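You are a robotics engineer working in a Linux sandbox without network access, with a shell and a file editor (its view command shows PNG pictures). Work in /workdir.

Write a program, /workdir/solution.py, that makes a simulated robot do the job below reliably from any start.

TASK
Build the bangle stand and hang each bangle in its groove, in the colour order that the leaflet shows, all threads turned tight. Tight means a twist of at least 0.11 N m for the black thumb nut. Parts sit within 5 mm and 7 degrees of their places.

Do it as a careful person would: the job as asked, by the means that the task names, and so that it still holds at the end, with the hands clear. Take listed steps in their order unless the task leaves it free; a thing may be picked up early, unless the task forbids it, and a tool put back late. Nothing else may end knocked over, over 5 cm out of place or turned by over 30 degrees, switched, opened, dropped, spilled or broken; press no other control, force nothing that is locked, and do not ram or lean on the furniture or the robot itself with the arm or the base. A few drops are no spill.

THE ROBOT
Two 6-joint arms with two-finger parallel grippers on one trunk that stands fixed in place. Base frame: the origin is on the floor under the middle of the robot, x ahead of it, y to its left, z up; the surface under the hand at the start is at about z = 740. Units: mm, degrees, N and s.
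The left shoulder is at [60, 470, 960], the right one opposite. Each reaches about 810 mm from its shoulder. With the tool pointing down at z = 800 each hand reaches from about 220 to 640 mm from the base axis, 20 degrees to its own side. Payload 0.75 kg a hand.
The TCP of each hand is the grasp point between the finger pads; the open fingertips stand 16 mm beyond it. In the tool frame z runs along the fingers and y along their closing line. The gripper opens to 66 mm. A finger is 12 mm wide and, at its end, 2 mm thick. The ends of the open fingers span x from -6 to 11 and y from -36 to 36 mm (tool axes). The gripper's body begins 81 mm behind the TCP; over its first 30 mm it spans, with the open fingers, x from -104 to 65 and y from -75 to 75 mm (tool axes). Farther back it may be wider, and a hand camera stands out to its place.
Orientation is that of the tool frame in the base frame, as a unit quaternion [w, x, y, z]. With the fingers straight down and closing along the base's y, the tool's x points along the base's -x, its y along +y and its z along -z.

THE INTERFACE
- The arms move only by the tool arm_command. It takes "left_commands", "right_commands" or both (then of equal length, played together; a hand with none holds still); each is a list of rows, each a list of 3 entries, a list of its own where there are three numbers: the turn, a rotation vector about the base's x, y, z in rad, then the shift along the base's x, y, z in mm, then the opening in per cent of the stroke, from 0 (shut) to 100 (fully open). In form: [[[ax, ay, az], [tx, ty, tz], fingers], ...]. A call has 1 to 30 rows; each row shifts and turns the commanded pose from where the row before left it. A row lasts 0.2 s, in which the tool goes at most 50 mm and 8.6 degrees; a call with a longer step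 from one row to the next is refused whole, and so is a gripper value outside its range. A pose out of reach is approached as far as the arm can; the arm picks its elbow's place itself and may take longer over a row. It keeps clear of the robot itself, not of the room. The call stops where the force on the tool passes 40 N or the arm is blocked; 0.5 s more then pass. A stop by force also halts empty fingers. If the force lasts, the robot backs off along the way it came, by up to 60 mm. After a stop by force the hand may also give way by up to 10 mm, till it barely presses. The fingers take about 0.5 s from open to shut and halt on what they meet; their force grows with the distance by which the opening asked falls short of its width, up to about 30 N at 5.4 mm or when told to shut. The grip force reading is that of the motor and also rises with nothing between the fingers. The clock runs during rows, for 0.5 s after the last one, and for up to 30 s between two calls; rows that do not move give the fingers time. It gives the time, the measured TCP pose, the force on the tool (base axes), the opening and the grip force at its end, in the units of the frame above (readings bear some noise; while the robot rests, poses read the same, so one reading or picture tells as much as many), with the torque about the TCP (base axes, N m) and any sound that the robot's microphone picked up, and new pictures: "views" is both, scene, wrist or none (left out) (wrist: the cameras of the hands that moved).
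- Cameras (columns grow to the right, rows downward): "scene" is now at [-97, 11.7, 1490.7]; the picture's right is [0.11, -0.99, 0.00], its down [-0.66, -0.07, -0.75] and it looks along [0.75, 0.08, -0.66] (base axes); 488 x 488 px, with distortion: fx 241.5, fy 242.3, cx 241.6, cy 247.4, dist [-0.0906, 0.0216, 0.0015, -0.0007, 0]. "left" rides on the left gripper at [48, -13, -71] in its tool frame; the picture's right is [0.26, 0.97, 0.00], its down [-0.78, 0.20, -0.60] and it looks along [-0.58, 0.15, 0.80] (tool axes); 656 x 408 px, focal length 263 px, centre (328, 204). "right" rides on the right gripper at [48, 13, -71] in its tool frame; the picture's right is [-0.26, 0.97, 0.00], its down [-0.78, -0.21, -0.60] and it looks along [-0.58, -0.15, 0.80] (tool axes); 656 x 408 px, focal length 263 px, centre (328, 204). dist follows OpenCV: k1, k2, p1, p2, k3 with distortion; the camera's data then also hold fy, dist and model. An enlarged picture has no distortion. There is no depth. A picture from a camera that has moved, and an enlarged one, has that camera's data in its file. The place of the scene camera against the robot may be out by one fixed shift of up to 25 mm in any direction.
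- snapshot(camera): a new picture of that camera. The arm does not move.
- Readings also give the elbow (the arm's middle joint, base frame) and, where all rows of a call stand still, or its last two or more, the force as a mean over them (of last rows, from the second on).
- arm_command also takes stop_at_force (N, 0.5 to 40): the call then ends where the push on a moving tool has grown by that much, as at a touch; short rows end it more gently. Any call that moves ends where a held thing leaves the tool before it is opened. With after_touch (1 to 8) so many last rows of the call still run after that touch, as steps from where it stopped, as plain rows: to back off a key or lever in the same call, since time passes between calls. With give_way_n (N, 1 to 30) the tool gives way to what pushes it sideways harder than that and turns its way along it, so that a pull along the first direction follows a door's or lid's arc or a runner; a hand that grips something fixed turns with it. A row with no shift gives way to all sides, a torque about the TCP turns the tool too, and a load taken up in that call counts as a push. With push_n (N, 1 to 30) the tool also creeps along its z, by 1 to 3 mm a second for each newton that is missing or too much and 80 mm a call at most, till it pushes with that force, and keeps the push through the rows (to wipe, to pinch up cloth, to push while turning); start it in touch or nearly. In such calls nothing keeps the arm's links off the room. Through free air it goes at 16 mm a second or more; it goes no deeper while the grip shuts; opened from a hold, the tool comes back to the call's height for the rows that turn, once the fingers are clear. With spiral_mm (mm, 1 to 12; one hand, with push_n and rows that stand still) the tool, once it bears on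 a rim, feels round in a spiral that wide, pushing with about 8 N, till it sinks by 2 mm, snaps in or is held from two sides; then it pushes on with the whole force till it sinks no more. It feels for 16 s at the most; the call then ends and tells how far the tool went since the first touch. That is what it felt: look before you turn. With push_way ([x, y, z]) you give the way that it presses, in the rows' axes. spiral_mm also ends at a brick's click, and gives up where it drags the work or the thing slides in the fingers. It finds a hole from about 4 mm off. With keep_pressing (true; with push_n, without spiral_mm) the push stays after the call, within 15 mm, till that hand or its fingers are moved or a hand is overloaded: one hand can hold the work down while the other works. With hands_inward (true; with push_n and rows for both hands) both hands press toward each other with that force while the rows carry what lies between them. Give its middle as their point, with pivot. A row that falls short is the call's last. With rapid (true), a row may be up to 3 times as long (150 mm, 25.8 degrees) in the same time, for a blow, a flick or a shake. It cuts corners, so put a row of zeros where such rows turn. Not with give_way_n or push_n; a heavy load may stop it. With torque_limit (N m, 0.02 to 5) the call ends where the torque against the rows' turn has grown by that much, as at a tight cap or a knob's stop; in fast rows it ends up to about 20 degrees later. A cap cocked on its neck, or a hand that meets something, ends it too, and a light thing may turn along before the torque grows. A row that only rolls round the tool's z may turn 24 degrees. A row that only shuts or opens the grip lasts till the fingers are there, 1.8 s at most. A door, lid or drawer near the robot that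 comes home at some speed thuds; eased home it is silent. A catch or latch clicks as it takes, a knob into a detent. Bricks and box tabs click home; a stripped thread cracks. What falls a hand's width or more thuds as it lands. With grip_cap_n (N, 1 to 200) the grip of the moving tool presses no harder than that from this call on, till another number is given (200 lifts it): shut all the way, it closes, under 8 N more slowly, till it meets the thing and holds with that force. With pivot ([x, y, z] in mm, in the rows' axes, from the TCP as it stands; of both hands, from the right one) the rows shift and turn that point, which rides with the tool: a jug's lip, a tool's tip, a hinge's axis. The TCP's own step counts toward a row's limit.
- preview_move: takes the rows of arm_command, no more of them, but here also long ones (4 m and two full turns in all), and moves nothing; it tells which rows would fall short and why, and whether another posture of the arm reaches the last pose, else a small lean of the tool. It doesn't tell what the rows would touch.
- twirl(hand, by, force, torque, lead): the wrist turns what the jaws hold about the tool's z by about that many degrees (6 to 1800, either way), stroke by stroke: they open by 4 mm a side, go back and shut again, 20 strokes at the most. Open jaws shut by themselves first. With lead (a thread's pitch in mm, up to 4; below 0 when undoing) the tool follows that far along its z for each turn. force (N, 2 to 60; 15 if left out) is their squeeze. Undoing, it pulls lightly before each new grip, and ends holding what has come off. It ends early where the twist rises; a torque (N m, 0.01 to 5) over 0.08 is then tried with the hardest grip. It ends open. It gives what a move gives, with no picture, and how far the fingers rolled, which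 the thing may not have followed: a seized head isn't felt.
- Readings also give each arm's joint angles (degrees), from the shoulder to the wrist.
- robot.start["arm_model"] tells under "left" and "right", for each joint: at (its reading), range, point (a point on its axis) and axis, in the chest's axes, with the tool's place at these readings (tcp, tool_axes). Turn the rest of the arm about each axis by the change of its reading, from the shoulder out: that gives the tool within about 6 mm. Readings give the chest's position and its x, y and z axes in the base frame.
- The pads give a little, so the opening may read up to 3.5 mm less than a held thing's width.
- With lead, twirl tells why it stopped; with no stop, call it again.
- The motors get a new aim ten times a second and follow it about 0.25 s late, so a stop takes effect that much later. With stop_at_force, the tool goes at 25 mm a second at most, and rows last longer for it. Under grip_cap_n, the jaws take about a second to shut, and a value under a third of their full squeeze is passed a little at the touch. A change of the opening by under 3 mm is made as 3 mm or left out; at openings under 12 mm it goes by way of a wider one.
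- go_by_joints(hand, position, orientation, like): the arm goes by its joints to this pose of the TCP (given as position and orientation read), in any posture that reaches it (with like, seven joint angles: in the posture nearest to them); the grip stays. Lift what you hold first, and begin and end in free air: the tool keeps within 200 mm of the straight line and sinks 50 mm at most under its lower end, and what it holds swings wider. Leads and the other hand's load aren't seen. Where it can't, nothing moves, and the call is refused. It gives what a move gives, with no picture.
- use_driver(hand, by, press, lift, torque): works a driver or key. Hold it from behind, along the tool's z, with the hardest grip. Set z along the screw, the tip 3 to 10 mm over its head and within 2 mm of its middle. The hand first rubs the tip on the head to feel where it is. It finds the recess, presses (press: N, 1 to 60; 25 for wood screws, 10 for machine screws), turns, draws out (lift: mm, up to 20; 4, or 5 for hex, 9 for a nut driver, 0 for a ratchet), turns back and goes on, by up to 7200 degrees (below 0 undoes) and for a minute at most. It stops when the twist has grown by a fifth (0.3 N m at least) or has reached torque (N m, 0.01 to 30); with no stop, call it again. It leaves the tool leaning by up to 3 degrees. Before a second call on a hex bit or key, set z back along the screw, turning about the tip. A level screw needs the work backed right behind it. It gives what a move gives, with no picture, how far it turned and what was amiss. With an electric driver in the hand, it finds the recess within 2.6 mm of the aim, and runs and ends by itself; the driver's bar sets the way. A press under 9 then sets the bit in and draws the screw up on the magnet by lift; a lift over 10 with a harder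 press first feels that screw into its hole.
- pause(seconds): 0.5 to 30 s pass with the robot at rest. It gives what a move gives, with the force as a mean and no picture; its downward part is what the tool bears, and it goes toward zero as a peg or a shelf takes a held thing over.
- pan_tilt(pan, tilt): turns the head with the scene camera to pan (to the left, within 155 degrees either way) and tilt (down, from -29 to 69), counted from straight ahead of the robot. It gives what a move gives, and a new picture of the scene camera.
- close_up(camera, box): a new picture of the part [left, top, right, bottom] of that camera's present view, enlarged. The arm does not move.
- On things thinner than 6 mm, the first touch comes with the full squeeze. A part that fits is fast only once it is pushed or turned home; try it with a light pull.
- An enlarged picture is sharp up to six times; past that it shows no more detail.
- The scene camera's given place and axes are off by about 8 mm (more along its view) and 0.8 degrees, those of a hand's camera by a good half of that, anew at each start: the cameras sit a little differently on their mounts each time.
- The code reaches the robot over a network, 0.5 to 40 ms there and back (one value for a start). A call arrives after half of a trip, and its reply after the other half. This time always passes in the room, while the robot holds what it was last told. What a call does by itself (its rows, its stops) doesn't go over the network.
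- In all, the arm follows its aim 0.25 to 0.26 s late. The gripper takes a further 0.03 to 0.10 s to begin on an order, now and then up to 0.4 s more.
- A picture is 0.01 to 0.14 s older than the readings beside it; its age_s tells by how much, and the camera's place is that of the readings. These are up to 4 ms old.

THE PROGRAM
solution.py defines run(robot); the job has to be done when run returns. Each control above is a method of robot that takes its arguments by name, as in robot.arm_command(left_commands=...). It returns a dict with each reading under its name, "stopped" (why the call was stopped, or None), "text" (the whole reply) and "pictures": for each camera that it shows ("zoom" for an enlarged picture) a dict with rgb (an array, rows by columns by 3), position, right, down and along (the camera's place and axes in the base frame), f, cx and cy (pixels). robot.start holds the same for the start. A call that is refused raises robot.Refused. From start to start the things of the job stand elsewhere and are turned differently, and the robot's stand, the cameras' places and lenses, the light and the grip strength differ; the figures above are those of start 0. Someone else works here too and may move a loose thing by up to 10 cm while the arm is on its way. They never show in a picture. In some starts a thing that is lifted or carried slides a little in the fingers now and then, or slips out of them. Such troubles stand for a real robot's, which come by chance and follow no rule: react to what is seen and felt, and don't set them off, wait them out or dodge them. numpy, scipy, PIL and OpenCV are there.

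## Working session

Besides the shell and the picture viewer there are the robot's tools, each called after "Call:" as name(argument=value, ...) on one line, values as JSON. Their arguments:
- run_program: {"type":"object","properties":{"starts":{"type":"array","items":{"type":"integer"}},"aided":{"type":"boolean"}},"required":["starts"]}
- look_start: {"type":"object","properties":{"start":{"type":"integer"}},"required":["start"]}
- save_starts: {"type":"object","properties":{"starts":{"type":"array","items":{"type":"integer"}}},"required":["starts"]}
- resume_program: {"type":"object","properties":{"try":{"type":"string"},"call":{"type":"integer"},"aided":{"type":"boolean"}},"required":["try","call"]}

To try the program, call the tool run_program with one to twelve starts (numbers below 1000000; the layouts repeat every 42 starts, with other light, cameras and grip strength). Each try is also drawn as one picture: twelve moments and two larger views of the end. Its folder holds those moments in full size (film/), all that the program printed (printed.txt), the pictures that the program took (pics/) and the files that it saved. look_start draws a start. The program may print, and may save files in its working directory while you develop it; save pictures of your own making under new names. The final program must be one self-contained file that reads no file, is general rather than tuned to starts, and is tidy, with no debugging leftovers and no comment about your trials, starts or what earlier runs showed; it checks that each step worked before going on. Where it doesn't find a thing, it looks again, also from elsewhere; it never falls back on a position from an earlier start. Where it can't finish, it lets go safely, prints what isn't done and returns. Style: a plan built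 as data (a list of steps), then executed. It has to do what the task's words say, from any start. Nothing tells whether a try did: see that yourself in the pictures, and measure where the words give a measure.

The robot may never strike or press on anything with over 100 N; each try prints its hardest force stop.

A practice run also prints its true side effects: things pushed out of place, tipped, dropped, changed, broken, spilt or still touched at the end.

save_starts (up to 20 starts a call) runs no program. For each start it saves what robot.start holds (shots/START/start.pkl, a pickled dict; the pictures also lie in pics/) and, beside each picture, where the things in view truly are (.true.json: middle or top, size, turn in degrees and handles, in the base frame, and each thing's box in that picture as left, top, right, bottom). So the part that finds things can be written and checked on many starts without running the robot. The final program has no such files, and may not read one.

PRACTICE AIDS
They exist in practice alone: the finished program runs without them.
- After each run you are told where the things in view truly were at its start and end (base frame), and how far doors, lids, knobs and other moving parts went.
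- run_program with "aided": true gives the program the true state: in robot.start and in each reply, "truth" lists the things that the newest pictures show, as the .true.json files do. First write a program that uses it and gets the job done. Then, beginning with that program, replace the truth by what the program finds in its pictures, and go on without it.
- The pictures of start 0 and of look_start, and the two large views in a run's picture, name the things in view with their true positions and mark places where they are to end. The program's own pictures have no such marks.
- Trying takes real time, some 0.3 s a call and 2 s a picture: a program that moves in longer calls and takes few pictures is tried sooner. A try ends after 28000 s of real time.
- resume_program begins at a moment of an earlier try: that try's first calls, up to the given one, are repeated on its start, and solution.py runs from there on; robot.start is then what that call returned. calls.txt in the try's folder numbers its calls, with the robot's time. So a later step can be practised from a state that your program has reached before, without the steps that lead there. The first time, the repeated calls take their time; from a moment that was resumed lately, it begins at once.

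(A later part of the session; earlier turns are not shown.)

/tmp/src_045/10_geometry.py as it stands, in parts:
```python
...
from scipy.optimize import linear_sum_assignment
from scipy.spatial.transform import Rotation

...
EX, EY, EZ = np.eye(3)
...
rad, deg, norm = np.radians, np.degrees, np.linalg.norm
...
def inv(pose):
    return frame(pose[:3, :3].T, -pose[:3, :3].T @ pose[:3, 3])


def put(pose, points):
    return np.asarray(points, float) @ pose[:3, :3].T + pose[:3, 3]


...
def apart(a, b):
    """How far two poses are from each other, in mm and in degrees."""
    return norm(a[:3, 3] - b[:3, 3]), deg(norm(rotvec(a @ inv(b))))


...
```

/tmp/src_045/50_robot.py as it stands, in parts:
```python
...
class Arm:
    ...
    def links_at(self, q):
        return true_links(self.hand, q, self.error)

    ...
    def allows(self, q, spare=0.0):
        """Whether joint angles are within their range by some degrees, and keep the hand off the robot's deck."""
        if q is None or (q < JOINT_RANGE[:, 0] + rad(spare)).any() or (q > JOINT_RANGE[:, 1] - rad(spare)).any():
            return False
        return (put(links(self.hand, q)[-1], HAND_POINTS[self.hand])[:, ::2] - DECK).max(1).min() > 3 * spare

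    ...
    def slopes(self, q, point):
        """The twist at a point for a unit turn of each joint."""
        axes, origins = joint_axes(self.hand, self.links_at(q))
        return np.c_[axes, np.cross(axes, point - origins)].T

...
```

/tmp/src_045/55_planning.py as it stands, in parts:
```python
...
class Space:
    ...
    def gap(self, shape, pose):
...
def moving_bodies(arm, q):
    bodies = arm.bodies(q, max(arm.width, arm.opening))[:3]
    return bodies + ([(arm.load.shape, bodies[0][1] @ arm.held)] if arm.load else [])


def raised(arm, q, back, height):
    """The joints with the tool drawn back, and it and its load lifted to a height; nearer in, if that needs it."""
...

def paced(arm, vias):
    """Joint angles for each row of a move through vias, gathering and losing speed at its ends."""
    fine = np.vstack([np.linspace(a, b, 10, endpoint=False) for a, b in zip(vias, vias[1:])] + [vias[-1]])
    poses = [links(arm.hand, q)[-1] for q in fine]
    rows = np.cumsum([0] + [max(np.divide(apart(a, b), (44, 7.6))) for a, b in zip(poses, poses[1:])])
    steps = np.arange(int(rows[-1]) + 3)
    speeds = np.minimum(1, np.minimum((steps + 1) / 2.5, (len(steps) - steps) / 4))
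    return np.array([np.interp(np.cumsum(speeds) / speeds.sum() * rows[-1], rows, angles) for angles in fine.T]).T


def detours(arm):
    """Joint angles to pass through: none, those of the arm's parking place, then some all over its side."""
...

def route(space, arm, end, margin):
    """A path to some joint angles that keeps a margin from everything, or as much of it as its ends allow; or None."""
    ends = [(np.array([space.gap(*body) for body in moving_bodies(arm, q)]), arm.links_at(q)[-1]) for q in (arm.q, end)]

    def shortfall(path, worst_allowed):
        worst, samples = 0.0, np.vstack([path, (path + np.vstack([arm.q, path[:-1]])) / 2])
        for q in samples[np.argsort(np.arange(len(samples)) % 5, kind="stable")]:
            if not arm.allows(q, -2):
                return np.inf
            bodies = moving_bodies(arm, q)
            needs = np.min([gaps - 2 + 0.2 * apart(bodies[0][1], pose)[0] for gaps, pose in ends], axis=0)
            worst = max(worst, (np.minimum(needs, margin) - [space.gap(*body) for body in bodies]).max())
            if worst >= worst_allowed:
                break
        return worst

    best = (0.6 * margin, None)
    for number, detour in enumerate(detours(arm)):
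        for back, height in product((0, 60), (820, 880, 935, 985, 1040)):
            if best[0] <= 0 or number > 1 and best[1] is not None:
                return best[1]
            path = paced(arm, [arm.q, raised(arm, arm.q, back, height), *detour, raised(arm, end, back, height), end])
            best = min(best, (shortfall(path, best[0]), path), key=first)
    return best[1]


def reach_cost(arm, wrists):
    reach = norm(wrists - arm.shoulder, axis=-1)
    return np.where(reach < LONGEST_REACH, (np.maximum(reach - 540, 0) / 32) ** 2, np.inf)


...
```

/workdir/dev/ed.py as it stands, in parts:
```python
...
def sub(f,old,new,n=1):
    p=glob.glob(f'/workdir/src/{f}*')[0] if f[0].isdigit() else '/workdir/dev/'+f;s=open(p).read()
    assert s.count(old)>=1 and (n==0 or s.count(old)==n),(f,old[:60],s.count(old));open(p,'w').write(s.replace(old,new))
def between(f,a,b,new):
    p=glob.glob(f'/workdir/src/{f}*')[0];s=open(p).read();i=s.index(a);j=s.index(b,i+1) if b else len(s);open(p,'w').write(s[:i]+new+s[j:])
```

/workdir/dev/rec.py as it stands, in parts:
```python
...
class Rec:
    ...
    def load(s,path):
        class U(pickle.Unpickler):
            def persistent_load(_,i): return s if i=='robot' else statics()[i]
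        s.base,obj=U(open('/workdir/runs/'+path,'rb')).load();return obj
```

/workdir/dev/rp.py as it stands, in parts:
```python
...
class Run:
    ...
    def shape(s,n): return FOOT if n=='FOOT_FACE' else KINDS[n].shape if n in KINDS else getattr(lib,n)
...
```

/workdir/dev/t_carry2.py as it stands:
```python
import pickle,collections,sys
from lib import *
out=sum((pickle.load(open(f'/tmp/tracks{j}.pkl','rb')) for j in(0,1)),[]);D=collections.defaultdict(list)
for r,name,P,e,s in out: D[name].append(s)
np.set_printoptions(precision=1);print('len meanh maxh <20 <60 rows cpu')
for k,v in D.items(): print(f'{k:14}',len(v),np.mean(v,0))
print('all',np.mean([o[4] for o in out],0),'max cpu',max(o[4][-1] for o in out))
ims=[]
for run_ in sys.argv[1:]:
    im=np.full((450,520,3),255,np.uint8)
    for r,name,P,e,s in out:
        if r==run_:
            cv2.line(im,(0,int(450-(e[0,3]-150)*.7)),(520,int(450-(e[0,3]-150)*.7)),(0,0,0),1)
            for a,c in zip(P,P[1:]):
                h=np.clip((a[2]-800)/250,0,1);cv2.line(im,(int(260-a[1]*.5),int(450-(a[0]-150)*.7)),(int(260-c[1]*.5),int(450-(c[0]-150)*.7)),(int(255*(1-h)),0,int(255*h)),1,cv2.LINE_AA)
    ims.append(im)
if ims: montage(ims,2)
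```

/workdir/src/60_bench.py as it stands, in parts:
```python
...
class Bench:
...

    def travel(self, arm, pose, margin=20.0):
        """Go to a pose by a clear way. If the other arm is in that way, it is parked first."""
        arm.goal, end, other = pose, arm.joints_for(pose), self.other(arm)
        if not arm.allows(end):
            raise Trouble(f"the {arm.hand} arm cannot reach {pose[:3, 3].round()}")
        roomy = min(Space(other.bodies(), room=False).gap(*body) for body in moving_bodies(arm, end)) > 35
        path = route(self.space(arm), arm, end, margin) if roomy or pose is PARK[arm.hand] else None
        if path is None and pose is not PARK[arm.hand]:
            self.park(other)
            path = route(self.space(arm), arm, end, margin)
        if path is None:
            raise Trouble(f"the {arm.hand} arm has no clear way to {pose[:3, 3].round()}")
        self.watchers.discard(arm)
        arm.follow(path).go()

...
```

```bash
cd /workdir; sed -n 286,338p src/70_skills.py; cat src/40_parts.py
```

```text
    rests = [rest_visit(bench, pick.arm, part, pose, part.kind.grasps) for pick in picks]
    choice = min((choose(pick, rest, effort=100, limit=limit) for pick, rest in zip(picks, rests)), key=first)
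    if choice.arm and bench.has_way(choice.arm, shift(z=30) @ pose @ choice.symmetries[1] @ choice.grasp.pose):
        return choice
    return NO_CHOICE


def set_aside(bench, part):
    """Put a bangle down near where it is, but well away from the stand and from the other parts."""
    others = [other.pose for other in bench.parts if other.pose is not None and not other.name.endswith("bangle")]

    def cost(pose):
        distance, angle = apart(likest(part.kind, pose, part.pose), part.pose)
        return distance + angle + 4 * max(0, 220 - min(apart(pose, other)[0] for other in others))

    picks = [pick_visit(bench, arm, part, part.pose) for arm in bench.arms]
    for number, pose in enumerate(sorted(free_rests(bench, part), key=cost)[:60]):
        choice = transfer(bench, part, picks, pose, 5 + number)
        if choice.arm:
            return take(bench, part, choice) and put_down(bench, choice.arm, pose)
    raise Trouble(f"the {part.name} is in the way and cannot be moved")


def best_detour(bench, part, name, limit):
    """The cheapest way to put a part down so that it can go on to its place; failing that, in another pose."""
    best, tried = Move(limit, part, NO_CHOICE, None), 0
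    picks = [pick for arm in bench.arms if choose(pick := pick_visit(bench, arm, part, part.pose, True)).arm]
    goals = [place_visit(bench, arm, part, goal, part.kind.grasps)
             for goal in [name] + stepping_stones(bench, name) for arm in bench.arms]
    for pose in free_rests(bench, part) if picks else ():
        choice = transfer(bench, part, picks, pose, best.cost - DETOUR)
        if choice.arm:
            again = {arm: pick_visit(bench, arm, part, pose) for arm in bench.arms}
            onward = min(choose(again[goal.arm], goal, effort=150).cost for goal in goals)
            changed = apart(likest(part.kind, pose, part.pose), part.pose)[1] > 40
            cost = choice.cost + DETOUR + min(onward, 50 if changed else 100)
            best = min(best, Move(cost, part, choice, pose), key=first)
            tried += best.cost < 50
        if best.cost < DETOUR + 7 + tried / 8 or tried > 60:
            break
    return best


def advance(bench, name):
    """Bring a part for a place one step on: find it, clear the way to it, or move it. Or have it in a hand."""
    finished = list(takewhile(name.__ne__, PLACES))
    parts = [part for part in bench.parts if part.name == PLACES[name].part and part.place not in finished]
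    if any(part.pose is None and bench.seek(part) for part in parts):
        return
    parts = [part for part in parts if part.place == name] or [part for part in parts if part.pose is not None]
    if not parts:
        raise Trouble(f"the {PLACES[name].part} is nowhere to be seen")
    move = min((best_move(bench, part, name) for part in parts), key=first)


# ------------------------------------------------------------------- parts

TABLE, TRAY_FLOOR, FOOT_TOP, WALL_Y = 740.0, 748.0, 764.0, -610.0
FINGERTIP, PAD_X = 16.0, 2.7


def hsv(colour):
    return np.moveaxis(cv2.cvtColor(colour.astype(np.float32), cv2.COLOR_RGB2HSV), -1, 0)


def paint(hue, width, least, most=1.01, darkest=30):
    """The test for a colour: its hue within a width, and its saturation within bounds."""
    def material(colour):
        own, saturation, value = hsv(colour)
        return (np.abs(wrap(own - hue)) < width) & (saturation > least) & (saturation < most) & (value > darkest)
    return material


def is_black(colour):
    return colour.max(-1) < 80


def is_glossy_black(colour):
    return colour.max(-1) < 105


def is_dark(colour):
    return colour.max(-1) < 125


def is_white(colour):
    return (colour.min(-1) > 100) & (colour.min(-1) > 0.9 * colour.max(-1))


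def is_steel(colour):
    return colour[..., 0] - colour[..., 2] < 0.14 * colour.max(-1)


is_wood, is_velvet = paint(31, 17, 0.22, 0.68), paint(262, 26, 0.09, 0.32)
is_cream = paint(45, 32, 0.04, 0.26, 75)
BANGLE_PAINT = {"red": paint(1, 11, 0.45), "orange": paint(24, 11, 0.66), "yellow": paint(49, 11, 0.62),
                "green": paint(115, 28, 0.33), "teal": paint(179, 20, 0.33), "blue": paint(224, 18, 0.38),
                "purple": paint(275, 22, 0.35), "pink": paint(333, 15, 0.25), "white": is_white, "black": is_black}


def finger(side, width, reach):
    """The last stretch of a finger, in the tool's frame."""
    inner = side * width / 2
    return Block((-2.35 - 0.32 * reach, 7.75 + 0.2 * reach, inner + side * 0.083 * reach,
                  inner + side * (1.6 + 0.435 * reach), FINGERTIP - reach),
                 (-2.35, 7.75, inner, inner + side * 1.6, FINGERTIP), reach / 16, open_ends=[0])


@lru_cache(maxsize=None)
def fingers(width):
    roots = [Block((-24, 28, side * (width / 2 + 4), side * (width / 2 + 28), -81),
                   (-18, 25, side * (width / 2 + 3), side * (width / 2 + 22), -24)) for side in (-1, 1)]
    return Shape(Skin([finger(side, width, 56) for side in (-1, 1)] + roots, is_black))


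# The rest of a hand: the fingers' rail, the wrist, the motor and the camera.
PALM = {hand: Shape(Skin([box(36, 152, -88, -62), box(68, 50, -200, -85, x=-4), box(71, 44, -128, -86, x=-70.5),
                          box(51, 28, -86, -60, x=40.5, y=13 * side)], is_black)) for hand, side in SIDE.items()}
ARM_LINK = Shape(Skin([Tube(32, -20, 300, step=8)], is_black))

HAND_POINTS = {hand: np.vstack([palm.points[::8], fingers(66).corners]) for hand, palm in PALM.items()}
DECK = np.array([187.0, 842.0])     # the x and z of the edge of the robot's own deck, as the motors read them

# Fixtures. A tray's frame is the middle of its floor, x away from the robot.
TRAY_HALF = np.array([130.5, 110.5])
TRAY = Shape(hull=[box(*2 * TRAY_HALF, -8, 0)])
POST_HOLDER = Shape(Skin([box(32, 190, 0, 24, x=102)], is_black))
POST_SLOTS = [shift(102, y, 2) for y in (-68, 0, 68)]
FULL_HOLDER = Shape(*POST_HOLDER.skins, Skin([box(16, 16, 24, 58, x=102, y=y, open_ends=[1]) for y in (-68, 0, 68)],
                                             is_wood, WOOD_HUE))
RACK = Shape(hull=[box(40, 200, 0, 16, x=x) for x in (11, -81)])
RACK_SLOTS = [shift(x, y, 29) for x in (11, -81) for y in range(-84, 85, 42)]
SIGN_HOLDER = Shape(Skin([box(22, 82, 0, 12, x=102, y=-62)], is_wood, WOOD_HUE))
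SIGN_SLOTS = [shift(102, -62, 2)]
LEAFLET = Shape(hull=[Block((0, 150, -220, 220, 0), (76, 78, -220, 220, 297))])

# The foot's frame: the middle of its top face, x from the sign's slot toward the tall post's hole.
HOLE_X = {"short": -65.0, "middling": 15.0, "tall": 95.0}
SLOT_X, HOLE_DEPTH, SLOT_DEPTH = -105.0, 18.0, 9.0
FOOT_HALF = np.array([120.0, 80.0])
FOOT_LIPS = np.vstack([hole_lips([x, 0, -1.2], 16.4) for x in HOLE_X.values()])
FOOT = Shape(Skin([box(*2 * FOOT_HALF, -21, 0, 4.0)], is_wood, WOOD_HUE, lambda eye: FOOT_LIPS))

POST_LENGTH = {"short": 102.0, "middling": 152.0, "tall": 202.0}
TENON, STUD, HUB, THREAD = 30.0, 14.0, 32.0, 6.0
ROLL_HALF = {"long": 105.0, "short": 67.0}
INNER, OUTER = 43.0, 81.0
HUB_LIPS = np.vstack([hole_lips([0, 0, side * 14.8], 10.4, 2.0) for side in (1, -1)])
BANGLE_RADIUS, BANGLE_BORE, GROOVE_RADIUS = 29.75, 25.0, 12.5

# What there is to know of a kind of part. lift is how far it has to rise out of its holder. gates are the heights
# over its place at which it enters something, and stop is the one at which pushing ends. flips turn it into the
# other poses that look most like its own. A round part has an axis. leans are rests against other things.
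Kind = namedtuple("Kind", "shape grasps symmetries rests lift gates stop flips axis leans",
                  defaults=((), 0.0, [], None, []))

# A grasp: the tool's pose in the part's frame once it is held, what the gripper then reads, how wide it opens
# around the part, and a lean that the tool may have while taking it.
Grasp = namedtuple("Grasp", "cost pose width opening lean", defaults=(IDENTITY,))


def pinch(point, yaw, tilt, depth):
    """The tool's pose whose fingertips reach this deep past a point."""
    return tool_pose(point, yaw, tilt) @ shift(-PAD_X, 0, depth - FINGERTIP)


def rest(height, period, step, **turns):
    return shift(z=height) @ turned(**turns), np.arange(0, period, step)


def post_kind(length):
    """The frame is the middle of the lower end. Above the shoulder come the tenon and the stud.

    Grasps from which the hand's camera sees it end on cost more.
    """
    shoulder = length - STUD - TENON
    wood = [box(16, 16, 0, shoulder), box(10, 10, shoulder, shoulder + TENON - 1.2, 2.0)]
    shape = Shape(Skin(wood, is_wood, WOOD_HUE),
                  Skin([Tube(3, length - STUD, length - 0.8, step=1.0, rims=())], is_steel, -WOOD_HUE))
    grasps = [Grasp(1.5 * (10 <= tilt <= 30), pinch([0, 0, shoulder - 10], 0, tilt, 5), 15.0, 30)
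              for tilt in range(-70, 71, 10)]
    grasps += [Grasp(4, pinch([0, 0, height], 0, side * tilt, 2), 15.0, 26)
               for height in (shoulder - 10, shoulder / 2) for side in (-1, 1) for tilt in range(50, 131, 10)]
    return Kind(shape, grasps, [turned(z=yaw) for yaw in range(0, 360, 90)],
                [rest(0, 90, 15), rest(8, 360, 5, x=90)], 40, [HOLE_DEPTH])


def roll_kind(half):
    """The frame is the middle of the hub, y along the roll and z along the hub's hole."""
    bounds = [HUB / 2] + [y + side * 10.5 for y in (INNER, OUTER) if y < half for side in (-1, 1)] + [half - 3.5, half]
    radii = [15, GROOVE_RADIUS] * (len(bounds) // 2 - 1) + [15, 11]
    velvet = [Tube(radius, *sorted([side * start, side * end]), axis=1, rims=[side] * (end > half - 4))
              for radius, start, end in zip(radii, bounds, bounds[1:]) for side in (-1, 1)]
    hub = box(HUB, HUB, -HUB / 2, HUB / 2, 2.0)
    shape = Shape(Skin([hub], is_wood, WOOD_HUE, lambda eye: HUB_LIPS[HUB_LIPS[:, 2] * unit(eye)[2] > 6]),
                  Skin(velvet, is_velvet, rim=paint(305, 68, 0.05, 0.3, 15)), hull=[hub, Tube(15, -half, half, axis=1)])
    grasps = [Grasp(cost, pinch([0, 0, height], 90, tilt, 6), 31.2, opening)
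              for tilt in range(-50, 51, 5) for cost, height, opening in ((0, 3, 46), (1.5, 10, 40))]
    grasps += [Grasp(6, turned(y=roll) @ pinch([0, y, 0], 90, tilt, 5), 29.0, 42)
               for y in (-25, 25) for roll in range(-90, 91, 15) for tilt in (-20, 0, 20)]
    return Kind(shape, grasps, [turned(y=over, z=yaw) for over in (0, 180) for yaw in (0, 180)],
                [rest(HUB / 2, 180, 5)], 55, [TENON + STUD, TENON], flips=[turned(y=y) for y in range(30, 180, 30)])


def nut_kind():
    """The frame is the middle of the knurled head, z away from the collar."""
    out = Tube(3.1, 0, 1).spokes(1.2)
    mouths = [edge_rows(3.1 * out + z * EZ, np.cross(EZ, out), -out, LIP) for z in (5, -9)]
    shape = Shape(Skin([Tube(10.8, -5, 5, step=1.5), Tube(7.5, -9, -5, step=1.5)], is_black, DARK_HUE,
                       lambda eye: mouths[int(eye[2] < 0)][:len(out) * (abs(unit(eye)[2]) > 0.4)], rim=is_glossy_black))
    holds = (0, 0, 33), (1.5, 2, 28), (4, 5, 28), (1.5, -2, 28), (4, -5, 28)
    grasps = [Grasp(cost, pinch([0, 0, height], 0, tilt, 4), 20.4, opening) for tilt in range(-175, 181, 5)
              for cost, height, opening in holds if height * np.cos(rad(tilt)) > -0.4 * abs(height) - 0.1]
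    faces = [shift(z=-2) @ turned(x=x) @ pinch([0, 0, 0], 0, 0, 3) for x in (-90, 90)]
    grasps += [Grasp(4 + back / 2, pose @ shift(z=-back), 13.2, 25) for pose in faces for back in (0, 5)]
    grasps += [Grasp(6, pose, 13.2, 28, turn_about(PAD_X * EX, rad(lean) * EZ)) for pose in faces for lean in (-14, 14)]
    return Kind(shape, grasps, [turned(z=yaw) for yaw in range(0, 360, 8)],
                [rest(9, 1, 1), rest(10.8, 360, 15, x=90), rest(5, 1, 1, x=180)], 45, [STUD - 3], THREAD,
                [shift(z=-2) @ turned(x=180) @ shift(z=2)], EZ, [rest(12, 360, 45, x=25), rest(9, 360, 45, x=155)])


def sign_kind():
    """The frame is the middle of the lower edge, with the print toward -x."""
    grasps = [Grasp((lean / 8) ** 2, pinch([0, 0, 39], yaw, tilt, 5), 3.0, 22,
                    turn_about([0, 0, FINGERTIP - 5], rad(lean) * EX))
              for yaw in (-90, 90) for tilt in range(-45, 46, 15) for lean in range(-24, 25, 4)]
    return Kind(Shape(Skin([box(4, 66, 0, 44, 2.0)], is_cream, stroke=2.5)), grasps, [IDENTITY],
                [rest(0, 180, 6), rest(2, 180, 6, y=90)], 30, [SLOT_DEPTH])


def bangle_kind(material):
    """The frame is the ring's middle, y along its axis. It is held by its faces; if flat, across or by its wall."""
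    wall = (BANGLE_RADIUS + BANGLE_BORE) / 2
    grasps = [Grasp(0, pinch([0, 0, wall], 0, 0, 4.5), 11.2, 25)]
    grasps += [Grasp(cost, turned(x=90) @ pinch([0, y, 2], 0, tilt, 3), width, opening)
               for cost, y, width, opening in ((2, 0, 58.7, 66), (4, wall, 4.0, 18)) for tilt in range(-70, 71, 10)]
    ring = Tube(BANGLE_RADIUS, -6, 6, BANGLE_BORE, axis=1)
    leans = [rest(BANGLE_RADIUS * np.cos(rad(x)) + 6 * np.sin(rad(x)), 360, step, x=x)
             for x, step in ((25, 15), (55, 20))]
    return Kind(Shape(Skin([ring], material, DARK_HUE if material is is_black else None)), grasps,
                [turned(y=roll) @ turned(z=yaw) for roll in range(0, 360, 8) for yaw in (0, 180)],
                [rest(BANGLE_RADIUS, 180, 10), rest(6, 1, 1, x=90)], 45, axis=EY, leans=leans)


def foot_kind():
    """It is too heavy to carry about. It is slid, pinched between an end face and the nearest hole."""
    grasps = [Grasp(cost + (tilt / 40) ** 2, pinch([x, 0, 0], yaw, tilt, 7 - abs(tilt) / 20), width, width + 13)
              for x, width, cost in ((-96.6, 46.8, 0), (111.6, 16.4, 0.5))
              for yaw in (-90, 90) for tilt in range(-30, 31, 15)]
    return Kind(FOOT, grasps, [IDENTITY], [], 0)


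def likest(kind, pose, wanted):
    """Of the poses in which a part looks as it does in this one, the nearest to the one wanted."""
    pose = max((pose @ symmetry for symmetry in kind.symmetries), key=lambda twin: (twin * wanted)[:3, :3].sum())
    return pose if kind.axis is None else pose @ frame(rot(kind.axis * (kind.axis @ rotvec(inv(pose) @ wanted))))


KINDS = {"foot": foot_kind(), "sign": sign_kind(), "nut": nut_kind(),
         **{f"{size} post": post_kind(length) for size, length in POST_LENGTH.items()},
         **{f"{size} roll": roll_kind(half) for size, half in ROLL_HALF.items()},
         **{f"{colour} bangle": bangle_kind(material) for colour, material in BANGLE_PAINT.items()}}

# The leaflet. Each tier has a post, a roll, and bangles in the grooves from the viewer's left to right.
GROOVES = (OUTER, INNER, -INNER, -OUTER)
TIERS = {"low": ("short", "long", ("red", "orange", "yellow", "green")),
         "middle": ("middling", "long", ("teal", "blue", "purple", "pink")),
         "top": ("tall", "short", (None, "white", "black", None))}

# A place takes a kind of part, at an offset from the part in another place.
Place = namedtuple("Place", "part parent offset")
PLACES = {
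    "sign": Place("sign", "foot", shift(SLOT_X, 0, -SLOT_DEPTH)),
    **{f"{post} post": Place(f"{post} post", "foot", shift(HOLE_X[post], 0, -HOLE_DEPTH))
       for post, _, _ in TIERS.values()},
    **{f"{tier} roll": Place(f"{roll} roll", f"{post} post", shift(z=POST_LENGTH[post] - STUD - TENON + HUB / 2))
       for tier, (post, roll, _) in TIERS.items()},
    **{f"{tier} nut": Place("nut", f"{tier} roll", shift(z=TENON + STUD - HUB / 2 - 1)) for tier in reversed(TIERS)},
    **{f"{colour} bangle": Place(f"{colour} bangle", f"{tier} roll", shift(0, y, GROOVE_RADIUS - BANGLE_BORE))
       for distance in (INNER, OUTER) for tier, (_, _, colours) in TIERS.items()
       for colour, y in zip(colours, GROOVES) if colour and abs(y) == distance},
}
HOVER = 20.0     # how far a part waits before the place where it goes in or on


def on_foot(name):
    """The pose of a place in the foot's frame."""
    return IDENTITY if name == "foot" else on_foot(PLACES[name].parent) @ PLACES[name].offset


def way_in(name):
    """In a place's own frame, where the part's way ends while it is held, and where that way begins."""
    place = PLACES[name]
    kind = KINDS[place.part]
    if kind.gates:
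        return kind.stop * EZ, (kind.gates[0] + HOVER) * EZ
    groove, end = place.offset[1, 3], KINDS[PLACES[place.parent].part].shape.corners[:, 1].max()
    centred = (BANGLE_BORE - GROOVE_RADIUS + 1.5) * EZ
    return centred, centred + (np.sign(groove) * (end + HOVER + 2) - groove) * EY
```

```bash
cd /workdir; cat src/57_sliding.py; grep -n "^class\|^def \|    def " src/10_geometry.py src/25_solids.py src/30_vision.py
```

```text
# ------------------------------------------------------- room for the foot

class TopView:
    """Maps of the table: how high things stand around a spot, and how far the nearest one is."""

    STEP, CORNER, SIZE = 2.0, np.array([100.0, -700.0]), (450, 700)

    def __init__(self, things):
        heights = np.full(self.SIZE[::-1], TABLE, np.float32)
        for shape, pose in things:
            for solid in shape.hull:
                top = put(pose, solid.corners)[:, 2].max()
                heights[(mask_of([solid], pose, self.pixels, self.SIZE) > 0) & (heights < top)] = top
        bare = heights == TABLE
        self.room = self.STEP * (ndimage.distance_transform_edt(bare) - ndimage.distance_transform_edt(~bare))
        self.heights = cv2.dilate(heights, cv2.getStructuringElement(cv2.MORPH_ELLIPSE, (25, 25)))

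    def pixels(self, points):
        return (points[..., :2] - self.CORNER) / self.STEP

    def at(self, layer, points):
        index = np.clip(self.pixels(points) + 0.5, 0, np.subtract(self.SIZE, 1)).astype(int)
        return layer[index[..., 1], index[..., 0]]


@lru_cache(maxsize=None)
def ways_to_hold(name):
    """The ways to hold a part that the stand leaves room for, in the foot's frame.

    Each has the cost of its slant, the wrist's two places, and the outline of what comes as low as the robot's deck.
    """
    kind, stand, ways = KINDS[PLACES[name].part], shift(z=FOOT_TOP), {}
    built = [(KINDS[PLACES[other].part].shape, stand @ on_foot(other)) for other in takewhile(name.__ne__, PLACES)]
    space = Space([(FOOT, stand)] + built)
    for grasp, symmetry in product(kind.grasps, kind.symmetries):
        tools = stand @ on_foot(name) @ np.array([shift(*point) for point in way_in(name)]) @ symmetry @ grasp.pose
        slant, wrists = angle_between(tools[0, :3, 2], -EZ), (tools @ shift(z=-HAND))[:, :3, 3] - FOOT_TOP * EZ
        key = *(wrists[0] / 25).round(), tools[0, 2, 0] > 0
        if grasp.cost == 0 and slant < 62 and key not in ways:
            if min(space.gap(body, tool) - least for tool in tools
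                   for body, least in ((PALM["left"], 8), (fingers(grasp.opening), 2))) > 0:
                hand = put(tools[1] @ shift(z=-STANDOFF / 2), HAND_POINTS["right"])
                low = np.vstack([on_foot(name)[:3, 3], hand[hand[:, 2] < DECK[1] + 35]])
                outline = cv2.convexHull(np.float32(low[:, :2]), returnPoints=False).ravel()
                ways[key] = (slant / 35) ** 2, wrists, low[outline]
    return list(ways.values())


class FootMap:
    """The poses that the foot can be slid to, on a grid of x, y and yaw through its present pose."""

    GRID, HERE, STEP = (35, 41, 65), (26, 20, 32), np.array([10, 10, 7.5])
    STROKE_COST, STROKES = 2.0, 3

    def __init__(self, bench):
        self.bench, self.top, pose = bench, TopView(bench.things(bench.foot)), bench.foot.pose
        self.origin = np.r_[pose[:2, 3], yaw_of(pose[:3, 0])] - self.HERE * self.STEP
        self.cells = np.indices(self.GRID).reshape(3, -1).T
        self.cells = self.cells[self.top.at(self.top.room, self.spots([0, 0, 0]))[:, 0] > FOOT_HALF[1] - 15]
        corners = FOOT.corners[4:]
        rim = np.vstack([np.linspace(a, b, 16, endpoint=False) for a, b in zip(corners, np.roll(corners, 1, 0))])
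        room = self.top.at(self.top.room, self.spots(rim)).min(1)
        inset = put(inv(bench.edge), self.spots(corners))[..., 0].min(1)
        steps = np.abs(self.cells - self.HERE).max(1)
        free = ((room >= np.minimum(11, room[steps.argmin()] + 2 * steps - 3))
                & (inset >= min(-12, inset[steps.argmin()] - 1)))
        self.cells, self.room, self.inset = self.cells[free], room[free], inset[free]

    def spots(self, points, chosen=slice(None)):
        """Where points of the foot are, at each of its poses."""
        x, y, yaw = (self.origin + self.cells[chosen] * self.STEP).T[..., None]
        u, v, w = np.reshape(points, (-1, 3)).T
        cos, sin = np.cos(rad(yaw)), np.sin(rad(yaw))
        return np.stack([x + cos * u - sin * v, y + sin * u + cos * v, FOOT_TOP + w + 0 * x], -1)

    def spread_out(self, values, rest):
        out = np.full(self.GRID, rest)
        out[tuple(self.cells.T)] = values
        return out

    def awkwardness(self):
        """For each pose, how hard it is to build the stand there."""
        cost = (np.maximum(22 - self.room, 0) / 8) ** 2 + (np.maximum(8 - self.inset, 0) / 12) ** 2
        cost += 0.02 * norm(self.cells - self.HERE, axis=1)
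        tall = TopView([(shape, pose) for shape, pose in self.bench.fixtures if shape in (RACK, LEAFLET)])
        for name, place in PLACES.items():
            if place.part == "nut":
                wrist = self.spots(on_foot(name)[:3, 3] + (HAND + 25) * EZ)[:, 0]
                reach = np.min([norm(wrist - arm.shoulder, axis=1) for arm in self.bench.arms], axis=0)
                cost += (np.maximum(reach - 560, 0) / 25) ** 2
                continue
            arm = self.bench.arm_near(next(part for part in self.bench.parts if part.name == place.part).seen)
            deck = arm.deck_edge()
            ways = [slant + reach_cost(arm, self.spots(wrists)).max(1)
                    + (np.maximum(deck + 30 - self.spots(low)[..., 0].min(1), 0) / 5) ** 2
                    for slant, wrists, low in ways_to_hold(name)]
            cost += 0.4 * np.min(ways, axis=0).clip(None, 25)
            point = put(on_foot(name), way_in(name)[1])
            if "bangle" in name and point[2] < 80:
                cost += 0.5 * (np.maximum(60 - tall.at(tall.room, self.spots(point))[:, 0], 0) / 15) ** 2
        return self.spread_out(cost, np.inf)

    def regions(self, arm, grasp):
        """The connected sets of poses in which an arm can hold the foot with a grasp, and those with room to spare."""
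        wrist, point, ahead = np.moveaxis(self.spots(put(grasp.pose, [-HAND * EZ, [0, 0, 0], -EX])), 1, 0)
        outward, reach = unit((wrist - arm.shoulder) * [1, 1, 0]), norm(wrist - arm.shoulder, axis=1)
        facing = (unit((ahead - point) * [1, 1, 0]) * outward).sum(1)
        good = (reach < LONGEST_REACH - 14) & (facing > -0.82) & (((wrist - point) * outward).sum(1) < 0.3 * HAND)
        palm = put(grasp.pose, PALM[arm.hand].points)
        palm = self.spots(palm[np.unique((palm / 36).round(), axis=0, return_index=True)[1]], good)
        good[good] = (palm[..., 2] > self.top.at(self.top.heights, palm) + 8).all(1)
        labels, _ = ndimage.label(self.spread_out(good, False), np.ones((3, 3, 3)))
        return labels, self.spread_out(good & (reach < LONGEST_REACH - 26) & (facing > -0.72) & (self.room > 13), False)

    def strokes(self, gain):
        """The first strokes of the plans that gain at least this much over leaving the foot be, best first."""
        value = self.awkwardness()
        present = value[self.HERE] - gain
        options = [(arm, grasp, *self.regions(arm, grasp))
                   for arm, grasp in product(self.bench.arms, self.bench.foot.kind.grasps)]
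        for _ in range(self.STROKES - 1):
            later = value.copy()
            for _, grasp, labels, roomy in options:
                least = np.full(labels.max() + 1, np.inf)
                np.minimum.at(least, labels[roomy], later[roomy])
                value[roomy] = np.minimum(value[roomy], least[labels[roomy]] + self.STROKE_COST + grasp.cost)
        distance = norm(np.moveaxis(np.indices(self.GRID), 0, -1) - self.HERE, axis=-1)
        plans = []
        for arm, grasp, labels, roomy in options:
            region = (labels == labels[self.HERE]) & (labels > 0)
            costs = np.where(region & (distance > 1.5), value + 0.01 * distance + 0.3 * ~roomy, np.inf)
            goal = np.unravel_index(costs.argmin(), self.GRID)
            plans.append((costs[goal] + self.STROKE_COST + grasp.cost, arm, grasp, region, goal))
        return [plan[1:] for plan in sorted(plans, key=first) if plan[0] < present]

    def path(self, region, goal):
        """The foot's poses on the way to a goal, keeping away from things."""
        toll = np.where(region, self.spread_out(1 + (np.maximum(30 - self.room, 0) / 8) ** 2, np.inf), np.inf)
        value = np.full(self.GRID, np.inf)
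        value[goal] = 0
        for _ in range(sum(self.GRID)):
            value, before = np.minimum(value, ndimage.minimum_filter(value, 3) + toll), value
            if value[self.HERE] < np.inf and (value == before)[value <= value[self.HERE]].all():
                break
        cells = [np.array(self.HERE)]
        while 0 < value[tuple(cells[-1])] < np.inf:
            around = np.clip(cells[-1] + np.indices((3, 3, 3)).reshape(3, -1).T - 1, 0, np.subtract(self.GRID, 1))
            cells.append(around[(value[tuple(around.T)] + 0.1 * norm(around - goal, axis=1)).argmin()])
        return [level([x, y, FOOT_TOP], yaw) for x, y, yaw in self.origin + np.array(cells[1:]) * self.STEP]
src/10_geometry.py:22:class Trouble(Exception):
src/10_geometry.py:26:class Stopped(Trouble):
src/10_geometry.py:30:def rot(vector):
src/10_geometry.py:34:def rotvec(matrix):
src/10_geometry.py:38:def frame(turn=None, place=None):
src/10_geometry.py:47:def spin(axis, angle):
src/10_geometry.py:56:def shift(x=0.0, y=0.0, z=0.0):
src/10_geometry.py:60:def turned(x=0.0, y=0.0, z=0.0):
src/10_geometry.py:64:def level(place, yaw=0.0):
src/10_geometry.py:68:def tool_pose(place, yaw=0.0, tilt=0.0):
src/10_geometry.py:73:def inv(pose):
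src/10_geometry.py:77:def put(pose, points):
src/10_geometry.py:81:def unit(vectors):
src/10_geometry.py:86:def yaw_of(vector):
src/10_geometry.py:90:def heading(yaw):
src/10_geometry.py:94:def wrap(angle):
src/10_geometry.py:98:def angle_between(a, b):
src/10_geometry.py:102:def turn_about(point, vector):
src/10_geometry.py:107:def twist(motion, point):
src/10_geometry.py:112:def apart(a, b):
src/10_geometry.py:117:def near(a, b, distance, angle):
src/10_geometry.py:121:def blend(a, b, share):
src/10_geometry.py:125:def spread(turn, move, axes=IDENTITY):
src/10_geometry.py:132:def first(item):
src/25_solids.py:10:def edge_rows(points, along, outward, kind):
src/25_solids.py:16:def stations(start, end, step):
src/25_solids.py:21:def facing_edges(rows, eye):
src/25_solids.py:30:def slab(start, way, limit):
src/25_solids.py:37:def convex_mask(pixels, size):
src/25_solids.py:42:class Block:
src/25_solids.py:47:    def __init__(self, bottom, top, step=3.0, open_ends=()):
src/25_solids.py:57:    def rows(self):
src/25_solids.py:68:    def points(self):
src/25_solids.py:77:    def edges(self, eye):
src/25_solids.py:80:    def hides(self, points, ends, grow=-0.15):
src/25_solids.py:84:    def gap(self, points):
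src/25_solids.py:87:    def mask(self, project, size):
src/25_solids.py:91:def box(length, width, low, high, step=3.0, x=0.0, y=0.0, open_ends=()):
src/25_solids.py:96:class Tube:
src/25_solids.py:99:    def __init__(self, radius, low, high, bore=0.0, axis=2, step=3.0, rims=(-1, 1)):
src/25_solids.py:110:    def spokes(self, step):
src/25_solids.py:114:    def flat(self, vectors):
src/25_solids.py:117:    def edges(self, eye):
src/25_solids.py:127:    def hides(self, points, ends, grow=-0.15):
src/25_solids.py:139:    def gap(self, points):
src/25_solids.py:144:    def mask(self, project, size):
src/25_solids.py:153:def hole_lips(centre, width, step=3.0):
src/25_solids.py:168:class Shape:
src/25_solids.py:171:    def __init__(self, *skins, hull=None):
src/25_solids.py:180:    def points(self):
src/25_solids.py:183:    def edges(self, skin, eye):
src/25_solids.py:193:    def hides(self, points, ends, grow=-0.15):
src/25_solids.py:196:    def gap(self, points):
src/25_solids.py:200:def mask_of(solids, pose, project, size):
src/30_vision.py:9:def camera_pose(picture):
src/30_vision.py:14:def white_point(rgb):
src/30_vision.py:21:def sample(image, pixels):
src/30_vision.py:27:def plane_points(pose, half, step):
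src/30_vision.py:33:class View:
src/30_vision.py:36:    def __init__(self, picture, pose, white):
src/30_vision.py:44:    def eye(self):
src/30_vision.py:47:    def without_print(self, radius):
src/30_vision.py:53:    def depth(self, points):
src/30_vision.py:56:    def project(self, points):
src/30_vision.py:60:    def rays(self, pixels):
src/30_vision.py:64:    def onto(self, points, height):
src/30_vision.py:69:    def shows(self, pixels, margin=3):
src/30_vision.py:74:    def cover(self, shape, pose, grow):
src/30_vision.py:85:    def plan(self, pose, half, step):
src/30_vision.py:90:    def overlaps(self, shape, pose, other, place):
src/30_vision.py:97:def edge_peaks(view, skin, points, along, outward, kind, reach):
src/30_vision.py:109:    def beside(values, pixels):
src/30_vision.py:133:def visible_edges(shape, skin, pose, view, others, margin):
src/30_vision.py:151:class Guess:
src/30_vision.py:157:    def __init__(self, shape, pose, doubt, about=None, nudge=IDENTITY):
src/30_vision.py:163:    def pose(self):
src/30_vision.py:166:    def fit(self, views, others=(), reaches=(12, 6, 3, 2)):
src/30_vision.py:171:def best_fit(guesses, enough):
src/30_vision.py:181:def traces(guesses, view, drift, others, reach):
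src/30_vision.py:199:def match(guesses, views, others=(), reaches=(12, 6, 3, 2)):
src/30_vision.py:238:def slide_onto(shape, pose, view, reach):
src/30_vision.py:254:def evidence(view, skin, others, distance):
src/30_vision.py:271:def templates(shape, pose, view, centre, step):
src/30_vision.py:284:def likeness(view, shape, poses, others=()):
src/30_vision.py:295:def darkness(view, shape, pose, shifts):
src/30_vision.py:306:def hollowness(view, shape, pose):
src/30_vision.py:312:def onto_hole(view, shape, pose, reach):
src/30_vision.py:319:def search(view, shape, rests, centre, reach, others=(), count=3):
src/30_vision.py:348:def find_rectangle(view, material, half, inner, outer, around, reach, step, yaws):
src/30_vision.py:364:def find_line(view, around, half, yaws, response):
```

```bash
cd /workdir; sed -n 1,21p src/10_geometry.py; cat dev/ed.py; cat > /tmp/e1.py <<'EOF'
from ed import *
between('55','def route(space, arm, end, margin):','def reach_cost(arm, wrists):','''def clearance(space, arm, end, margin):
    """The test for by how much joint angles on the way to an end miss a margin, or as much of it as the ends allow."""
    ends = [(np.array([space.gap(*body) for body in moving_bodies(arm, q)]), arm.links_at(q)[-1]) for q in (arm.q, end)]

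    def shortfall(q):
        if not arm.allows(q, -2):
            return np.inf
        bodies = moving_bodies(arm, q)
        needs = np.min([gaps - 2 + 0.2 * apart(bodies[0][1], pose)[0] for gaps, pose in ends], axis=0)
        return (np.minimum(needs, margin) - [space.gap(*body) for body in bodies]).max()
    return shortfall


def route(space, arm, end, margin):
    """A path to some joint angles that passes over everything with a margin; or None."""
    shortfall, best = clearance(space, arm, end, margin), (0.6 * margin, None)

    def worst_on(path):
        worst, samples = 0.0, np.vstack([path, (path + np.vstack([arm.q, path[:-1]])) / 2])
        for q in samples[np.argsort(np.arange(len(samples)) % 5, kind="stable")]:
            if (worst := max(worst, shortfall(q))) >= best[0]:
                break
        return worst

    for number, detour in enumerate(detours(arm)):
        for back, height in product((0, 60), (820, 880, 935, 985, 1040)):
            if best[0] <= 0 or number > 1 and best[1] is not None:
                return best[1]
            path = paced(arm, [arm.q, raised(arm, arm.q, back, height), *detour, raised(arm, end, back, height), end])
            best = min(best, (worst_on(path), path), key=first)
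    return best[1]


def low_route(space, arm, end, margin, edge):
    """A path to some joint angles that keeps a load low and well inside the table's edge; or None.

    It leads through a lattice of spots for the load. At each, the wrist has made a share of its turn.
    """
    shortfall, middle = clearance(space, arm, end, margin), put(arm.held, arm.load.shape.middle)
    ends = np.array([put(arm.links_at(q)[-1], middle) for q in (arm.q, end)])
    (left, near_side, _), (right, far_side, _) = ends.min(0) - 140, ends.max(0) + 150
    spots = np.vstack([ends + z * EZ for z in (0, 25, 50, 80, 120)]
                      + [np.mgrid[left:right:55, near_side:far_side:55, TABLE + 65:TABLE + 300:45].reshape(3, -1).T])
    away = np.maximum(norm((spots[:, None] - ends)[..., :2], axis=-1) - 20, 0.1)
    shares, heights, insets = away[:, 0] / away.sum(1), spots[:, 2] - TABLE, put(inv(edge), spots)[:, 0]
    risks = heights / 500 + np.exp(-np.maximum(insets, 0) / (20 + heights / 3))
    lengths = norm(spots[:, None] - spots, axis=-1)
    turns = np.abs(shares[:, None] - shares) * deg(norm((end - arm.q)[3:]))
    tolls = (10 + np.hypot(lengths, 4 * turns)) * (risks[:, None] + risks) * (lengths < 135)

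    @lru_cache(maxsize=None)
    def joints(stop):
        if stop < 2:
            return (arm.q, end)[stop]
        q = arm.q + shares[stop] * (end - arm.q)
        for _ in range(5):
            here = put(arm.links_at(q)[-1], middle)
            q[:3] += np.linalg.solve(arm.slopes(q, here)[3:, :3], spots[stop] - here).clip(-0.4, 0.4)
        return q if norm(spots[stop] - here) < 10 and shortfall(q) <= 0 else None

    @lru_cache(maxsize=None)
    def is_clear(a, b):
        count = int((lengths[a, b] + 3 * turns[a, b]) / 20) + 3
        return all(shortfall(q) < 3 for q in np.linspace(joints(a), joints(b), count)[1:-1])

    for _ in range(300):
        onward, stops = dijkstra(csr_matrix(tolls), indices=1, return_predecessors=True)[1], [0]
        if onward[0] < 0:
            break
        while stops[-1] != 1:
            stops.append(onward[stops[-1]])
        if closed := [stop for stop in stops if joints(stop) is None]:
            tolls[closed] = tolls[:, closed] = 0
        elif blocked := next((leg for leg in zip(stops, stops[1:]) if not is_clear(*leg)), None):
            tolls[blocked] = tolls[blocked[::-1]] = 0
        else:
            return paced(arm, [joints(stop) for stop in stops], 32)
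    return None


''')
sub('55','def paced(arm, vias):','def paced(arm, vias, step=44.0):')
sub('55','(44, 7.6)','(step, 7.6)')
sub('10','from scipy.spatial','from scipy.sparse import csr_matrix\nfrom scipy.sparse.csgraph import dijkstra\nfrom scipy.spatial')
sub('60','''    def travel(self, arm, pose, margin=20.0):''','''    def way(self, arm, end, margin):
        space = self.space(arm)
        path = low_route(space, arm, end, margin + 8, self.edge) if arm.load else None
        return route(space, arm, end, margin) if path is None else path

    def travel(self, arm, pose, margin=20.0):''')
sub('60','path = route(self.space(arm), arm, end, margin) if roomy','path = self.way(arm, end, margin) if roomy')
sub('60','            path = route(self.space(arm), arm, end, margin)\n','            path = self.way(arm, end, margin)\n')
EOF
cp /tmp/e1.py dev/e1.py; /tmp/py e1.py; grep -n "def reach_cost" -B3 -A2 src/55_planning.py; (timeout 550 /tmp/py t_carry.py 0 & timeout 550 /tmp/py t_carry.py 1; wait); /tmp/py t_carry2.py 365 367 350 338
```

```text
"""Builds the bangle stand and hangs the bangles, by sight, with two soft arms."""

from collections import namedtuple
from contextlib import suppress
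from functools import cached_property, lru_cache
from itertools import chain, combinations, islice, product, takewhile

import cv2
import numpy as np
from scipy import ndimage
from scipy.linalg import block_diag
from scipy.optimize import linear_sum_assignment
from scipy.spatial.transform import Rotation

# ---------------------------------------------------------------- geometry

EX, EY, EZ = np.eye(3)
IDENTITY = np.eye(4)
rad, deg, norm = np.radians, np.degrees, np.linalg.norm


"dev: sub(file-prefix, old, new)"
import glob
def sub(f,old,new,n=1):
    p=glob.glob(f'/workdir/src/{f}*')[0] if f[0].isdigit() else '/workdir/dev/'+f;s=open(p).read()
    assert s.count(old)>=1 and (n==0 or s.count(old)==n),(f,old[:60],s.count(old));open(p,'w').write(s.replace(old,new))
def between(f,a,b,new):
    p=glob.glob(f'/workdir/src/{f}*')[0];s=open(p).read();i=s.index(a);j=s.index(b,i+1) if b else len(s);open(p,'w').write(s[:i]+new+s[j:])
141-    return None
142-
143-
144:def reach_cost(arm, wrists):
145-    reach = norm(wrists - arm.shoulder, axis=-1)
146-    return np.where(reach < LONGEST_REACH, (np.maximum(reach - 540, 0) / 32) ** 2, np.inf)
none 338 middle roll
len meanh maxh <20 <60 rows cpu
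sign           7 [428.3  89.3 107.5   0.    0.   17.    0.3]
short post     12 [441.3 107.4 134.8   0.    0.   22.8   0.5]
middling post  12 [494.3 147.9 161.8   0.    0.   18.1   0.8]
tall post      12 [394.8 157.8 188.2   0.    0.   22.3   0.6]
low roll       12 [582.  155.5 215.9   0.    0.   30.7   0.7]
top roll       11 [461.6 162.3 277.9   0.    0.   19.1   0.6]
top nut        9 [557.  142.4 244.    0.    0.   24.6   0.6]
middle nut     10 [410.2 129.4 198.1   0.    0.   22.5   0.6]
orange bangle  11 [330.6 101.1 118.6 162.3 208.4  14.9   0.6]
yellow bangle  11 [579.6 101.9 132.5   0.    0.   20.4   0.4]
blue bangle    11 [413.5 144.6 177.1 118.7 164.5  15.7   0.9]
purple bangle  11 [553.   98.6 134.7   0.    0.   20.    0.4]
white bangle   11 [625.7 174.8 239.   58.7  98.2  21.7   1.1]
black bangle   11 [519.1 115.2 190.9   0.    7.3  18.8   0.4]
red bangle     11 [447.1 103.  125.6 152.6 195.2  16.6   0.6]
green bangle   11 [314.3  89.1 108.5   0.    0.   14.4   0.2]
teal bangle    11 [536.5 140.6 176.7 119.  164.   19.4   0.9]
pink bangle    11 [376.2 100.3 135.5   0.    0.   16.3   0.2]
middle roll    11 [536.3 162.5 233.3   0.    0.   32.9   0.7]
low nut        5 [388.  106.1 152.8   0.    0.   24.8   0.4]
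all [472.2 127.9 173.7  31.9  43.7  20.6   0.6] max cpu 1.5769424950000008
```

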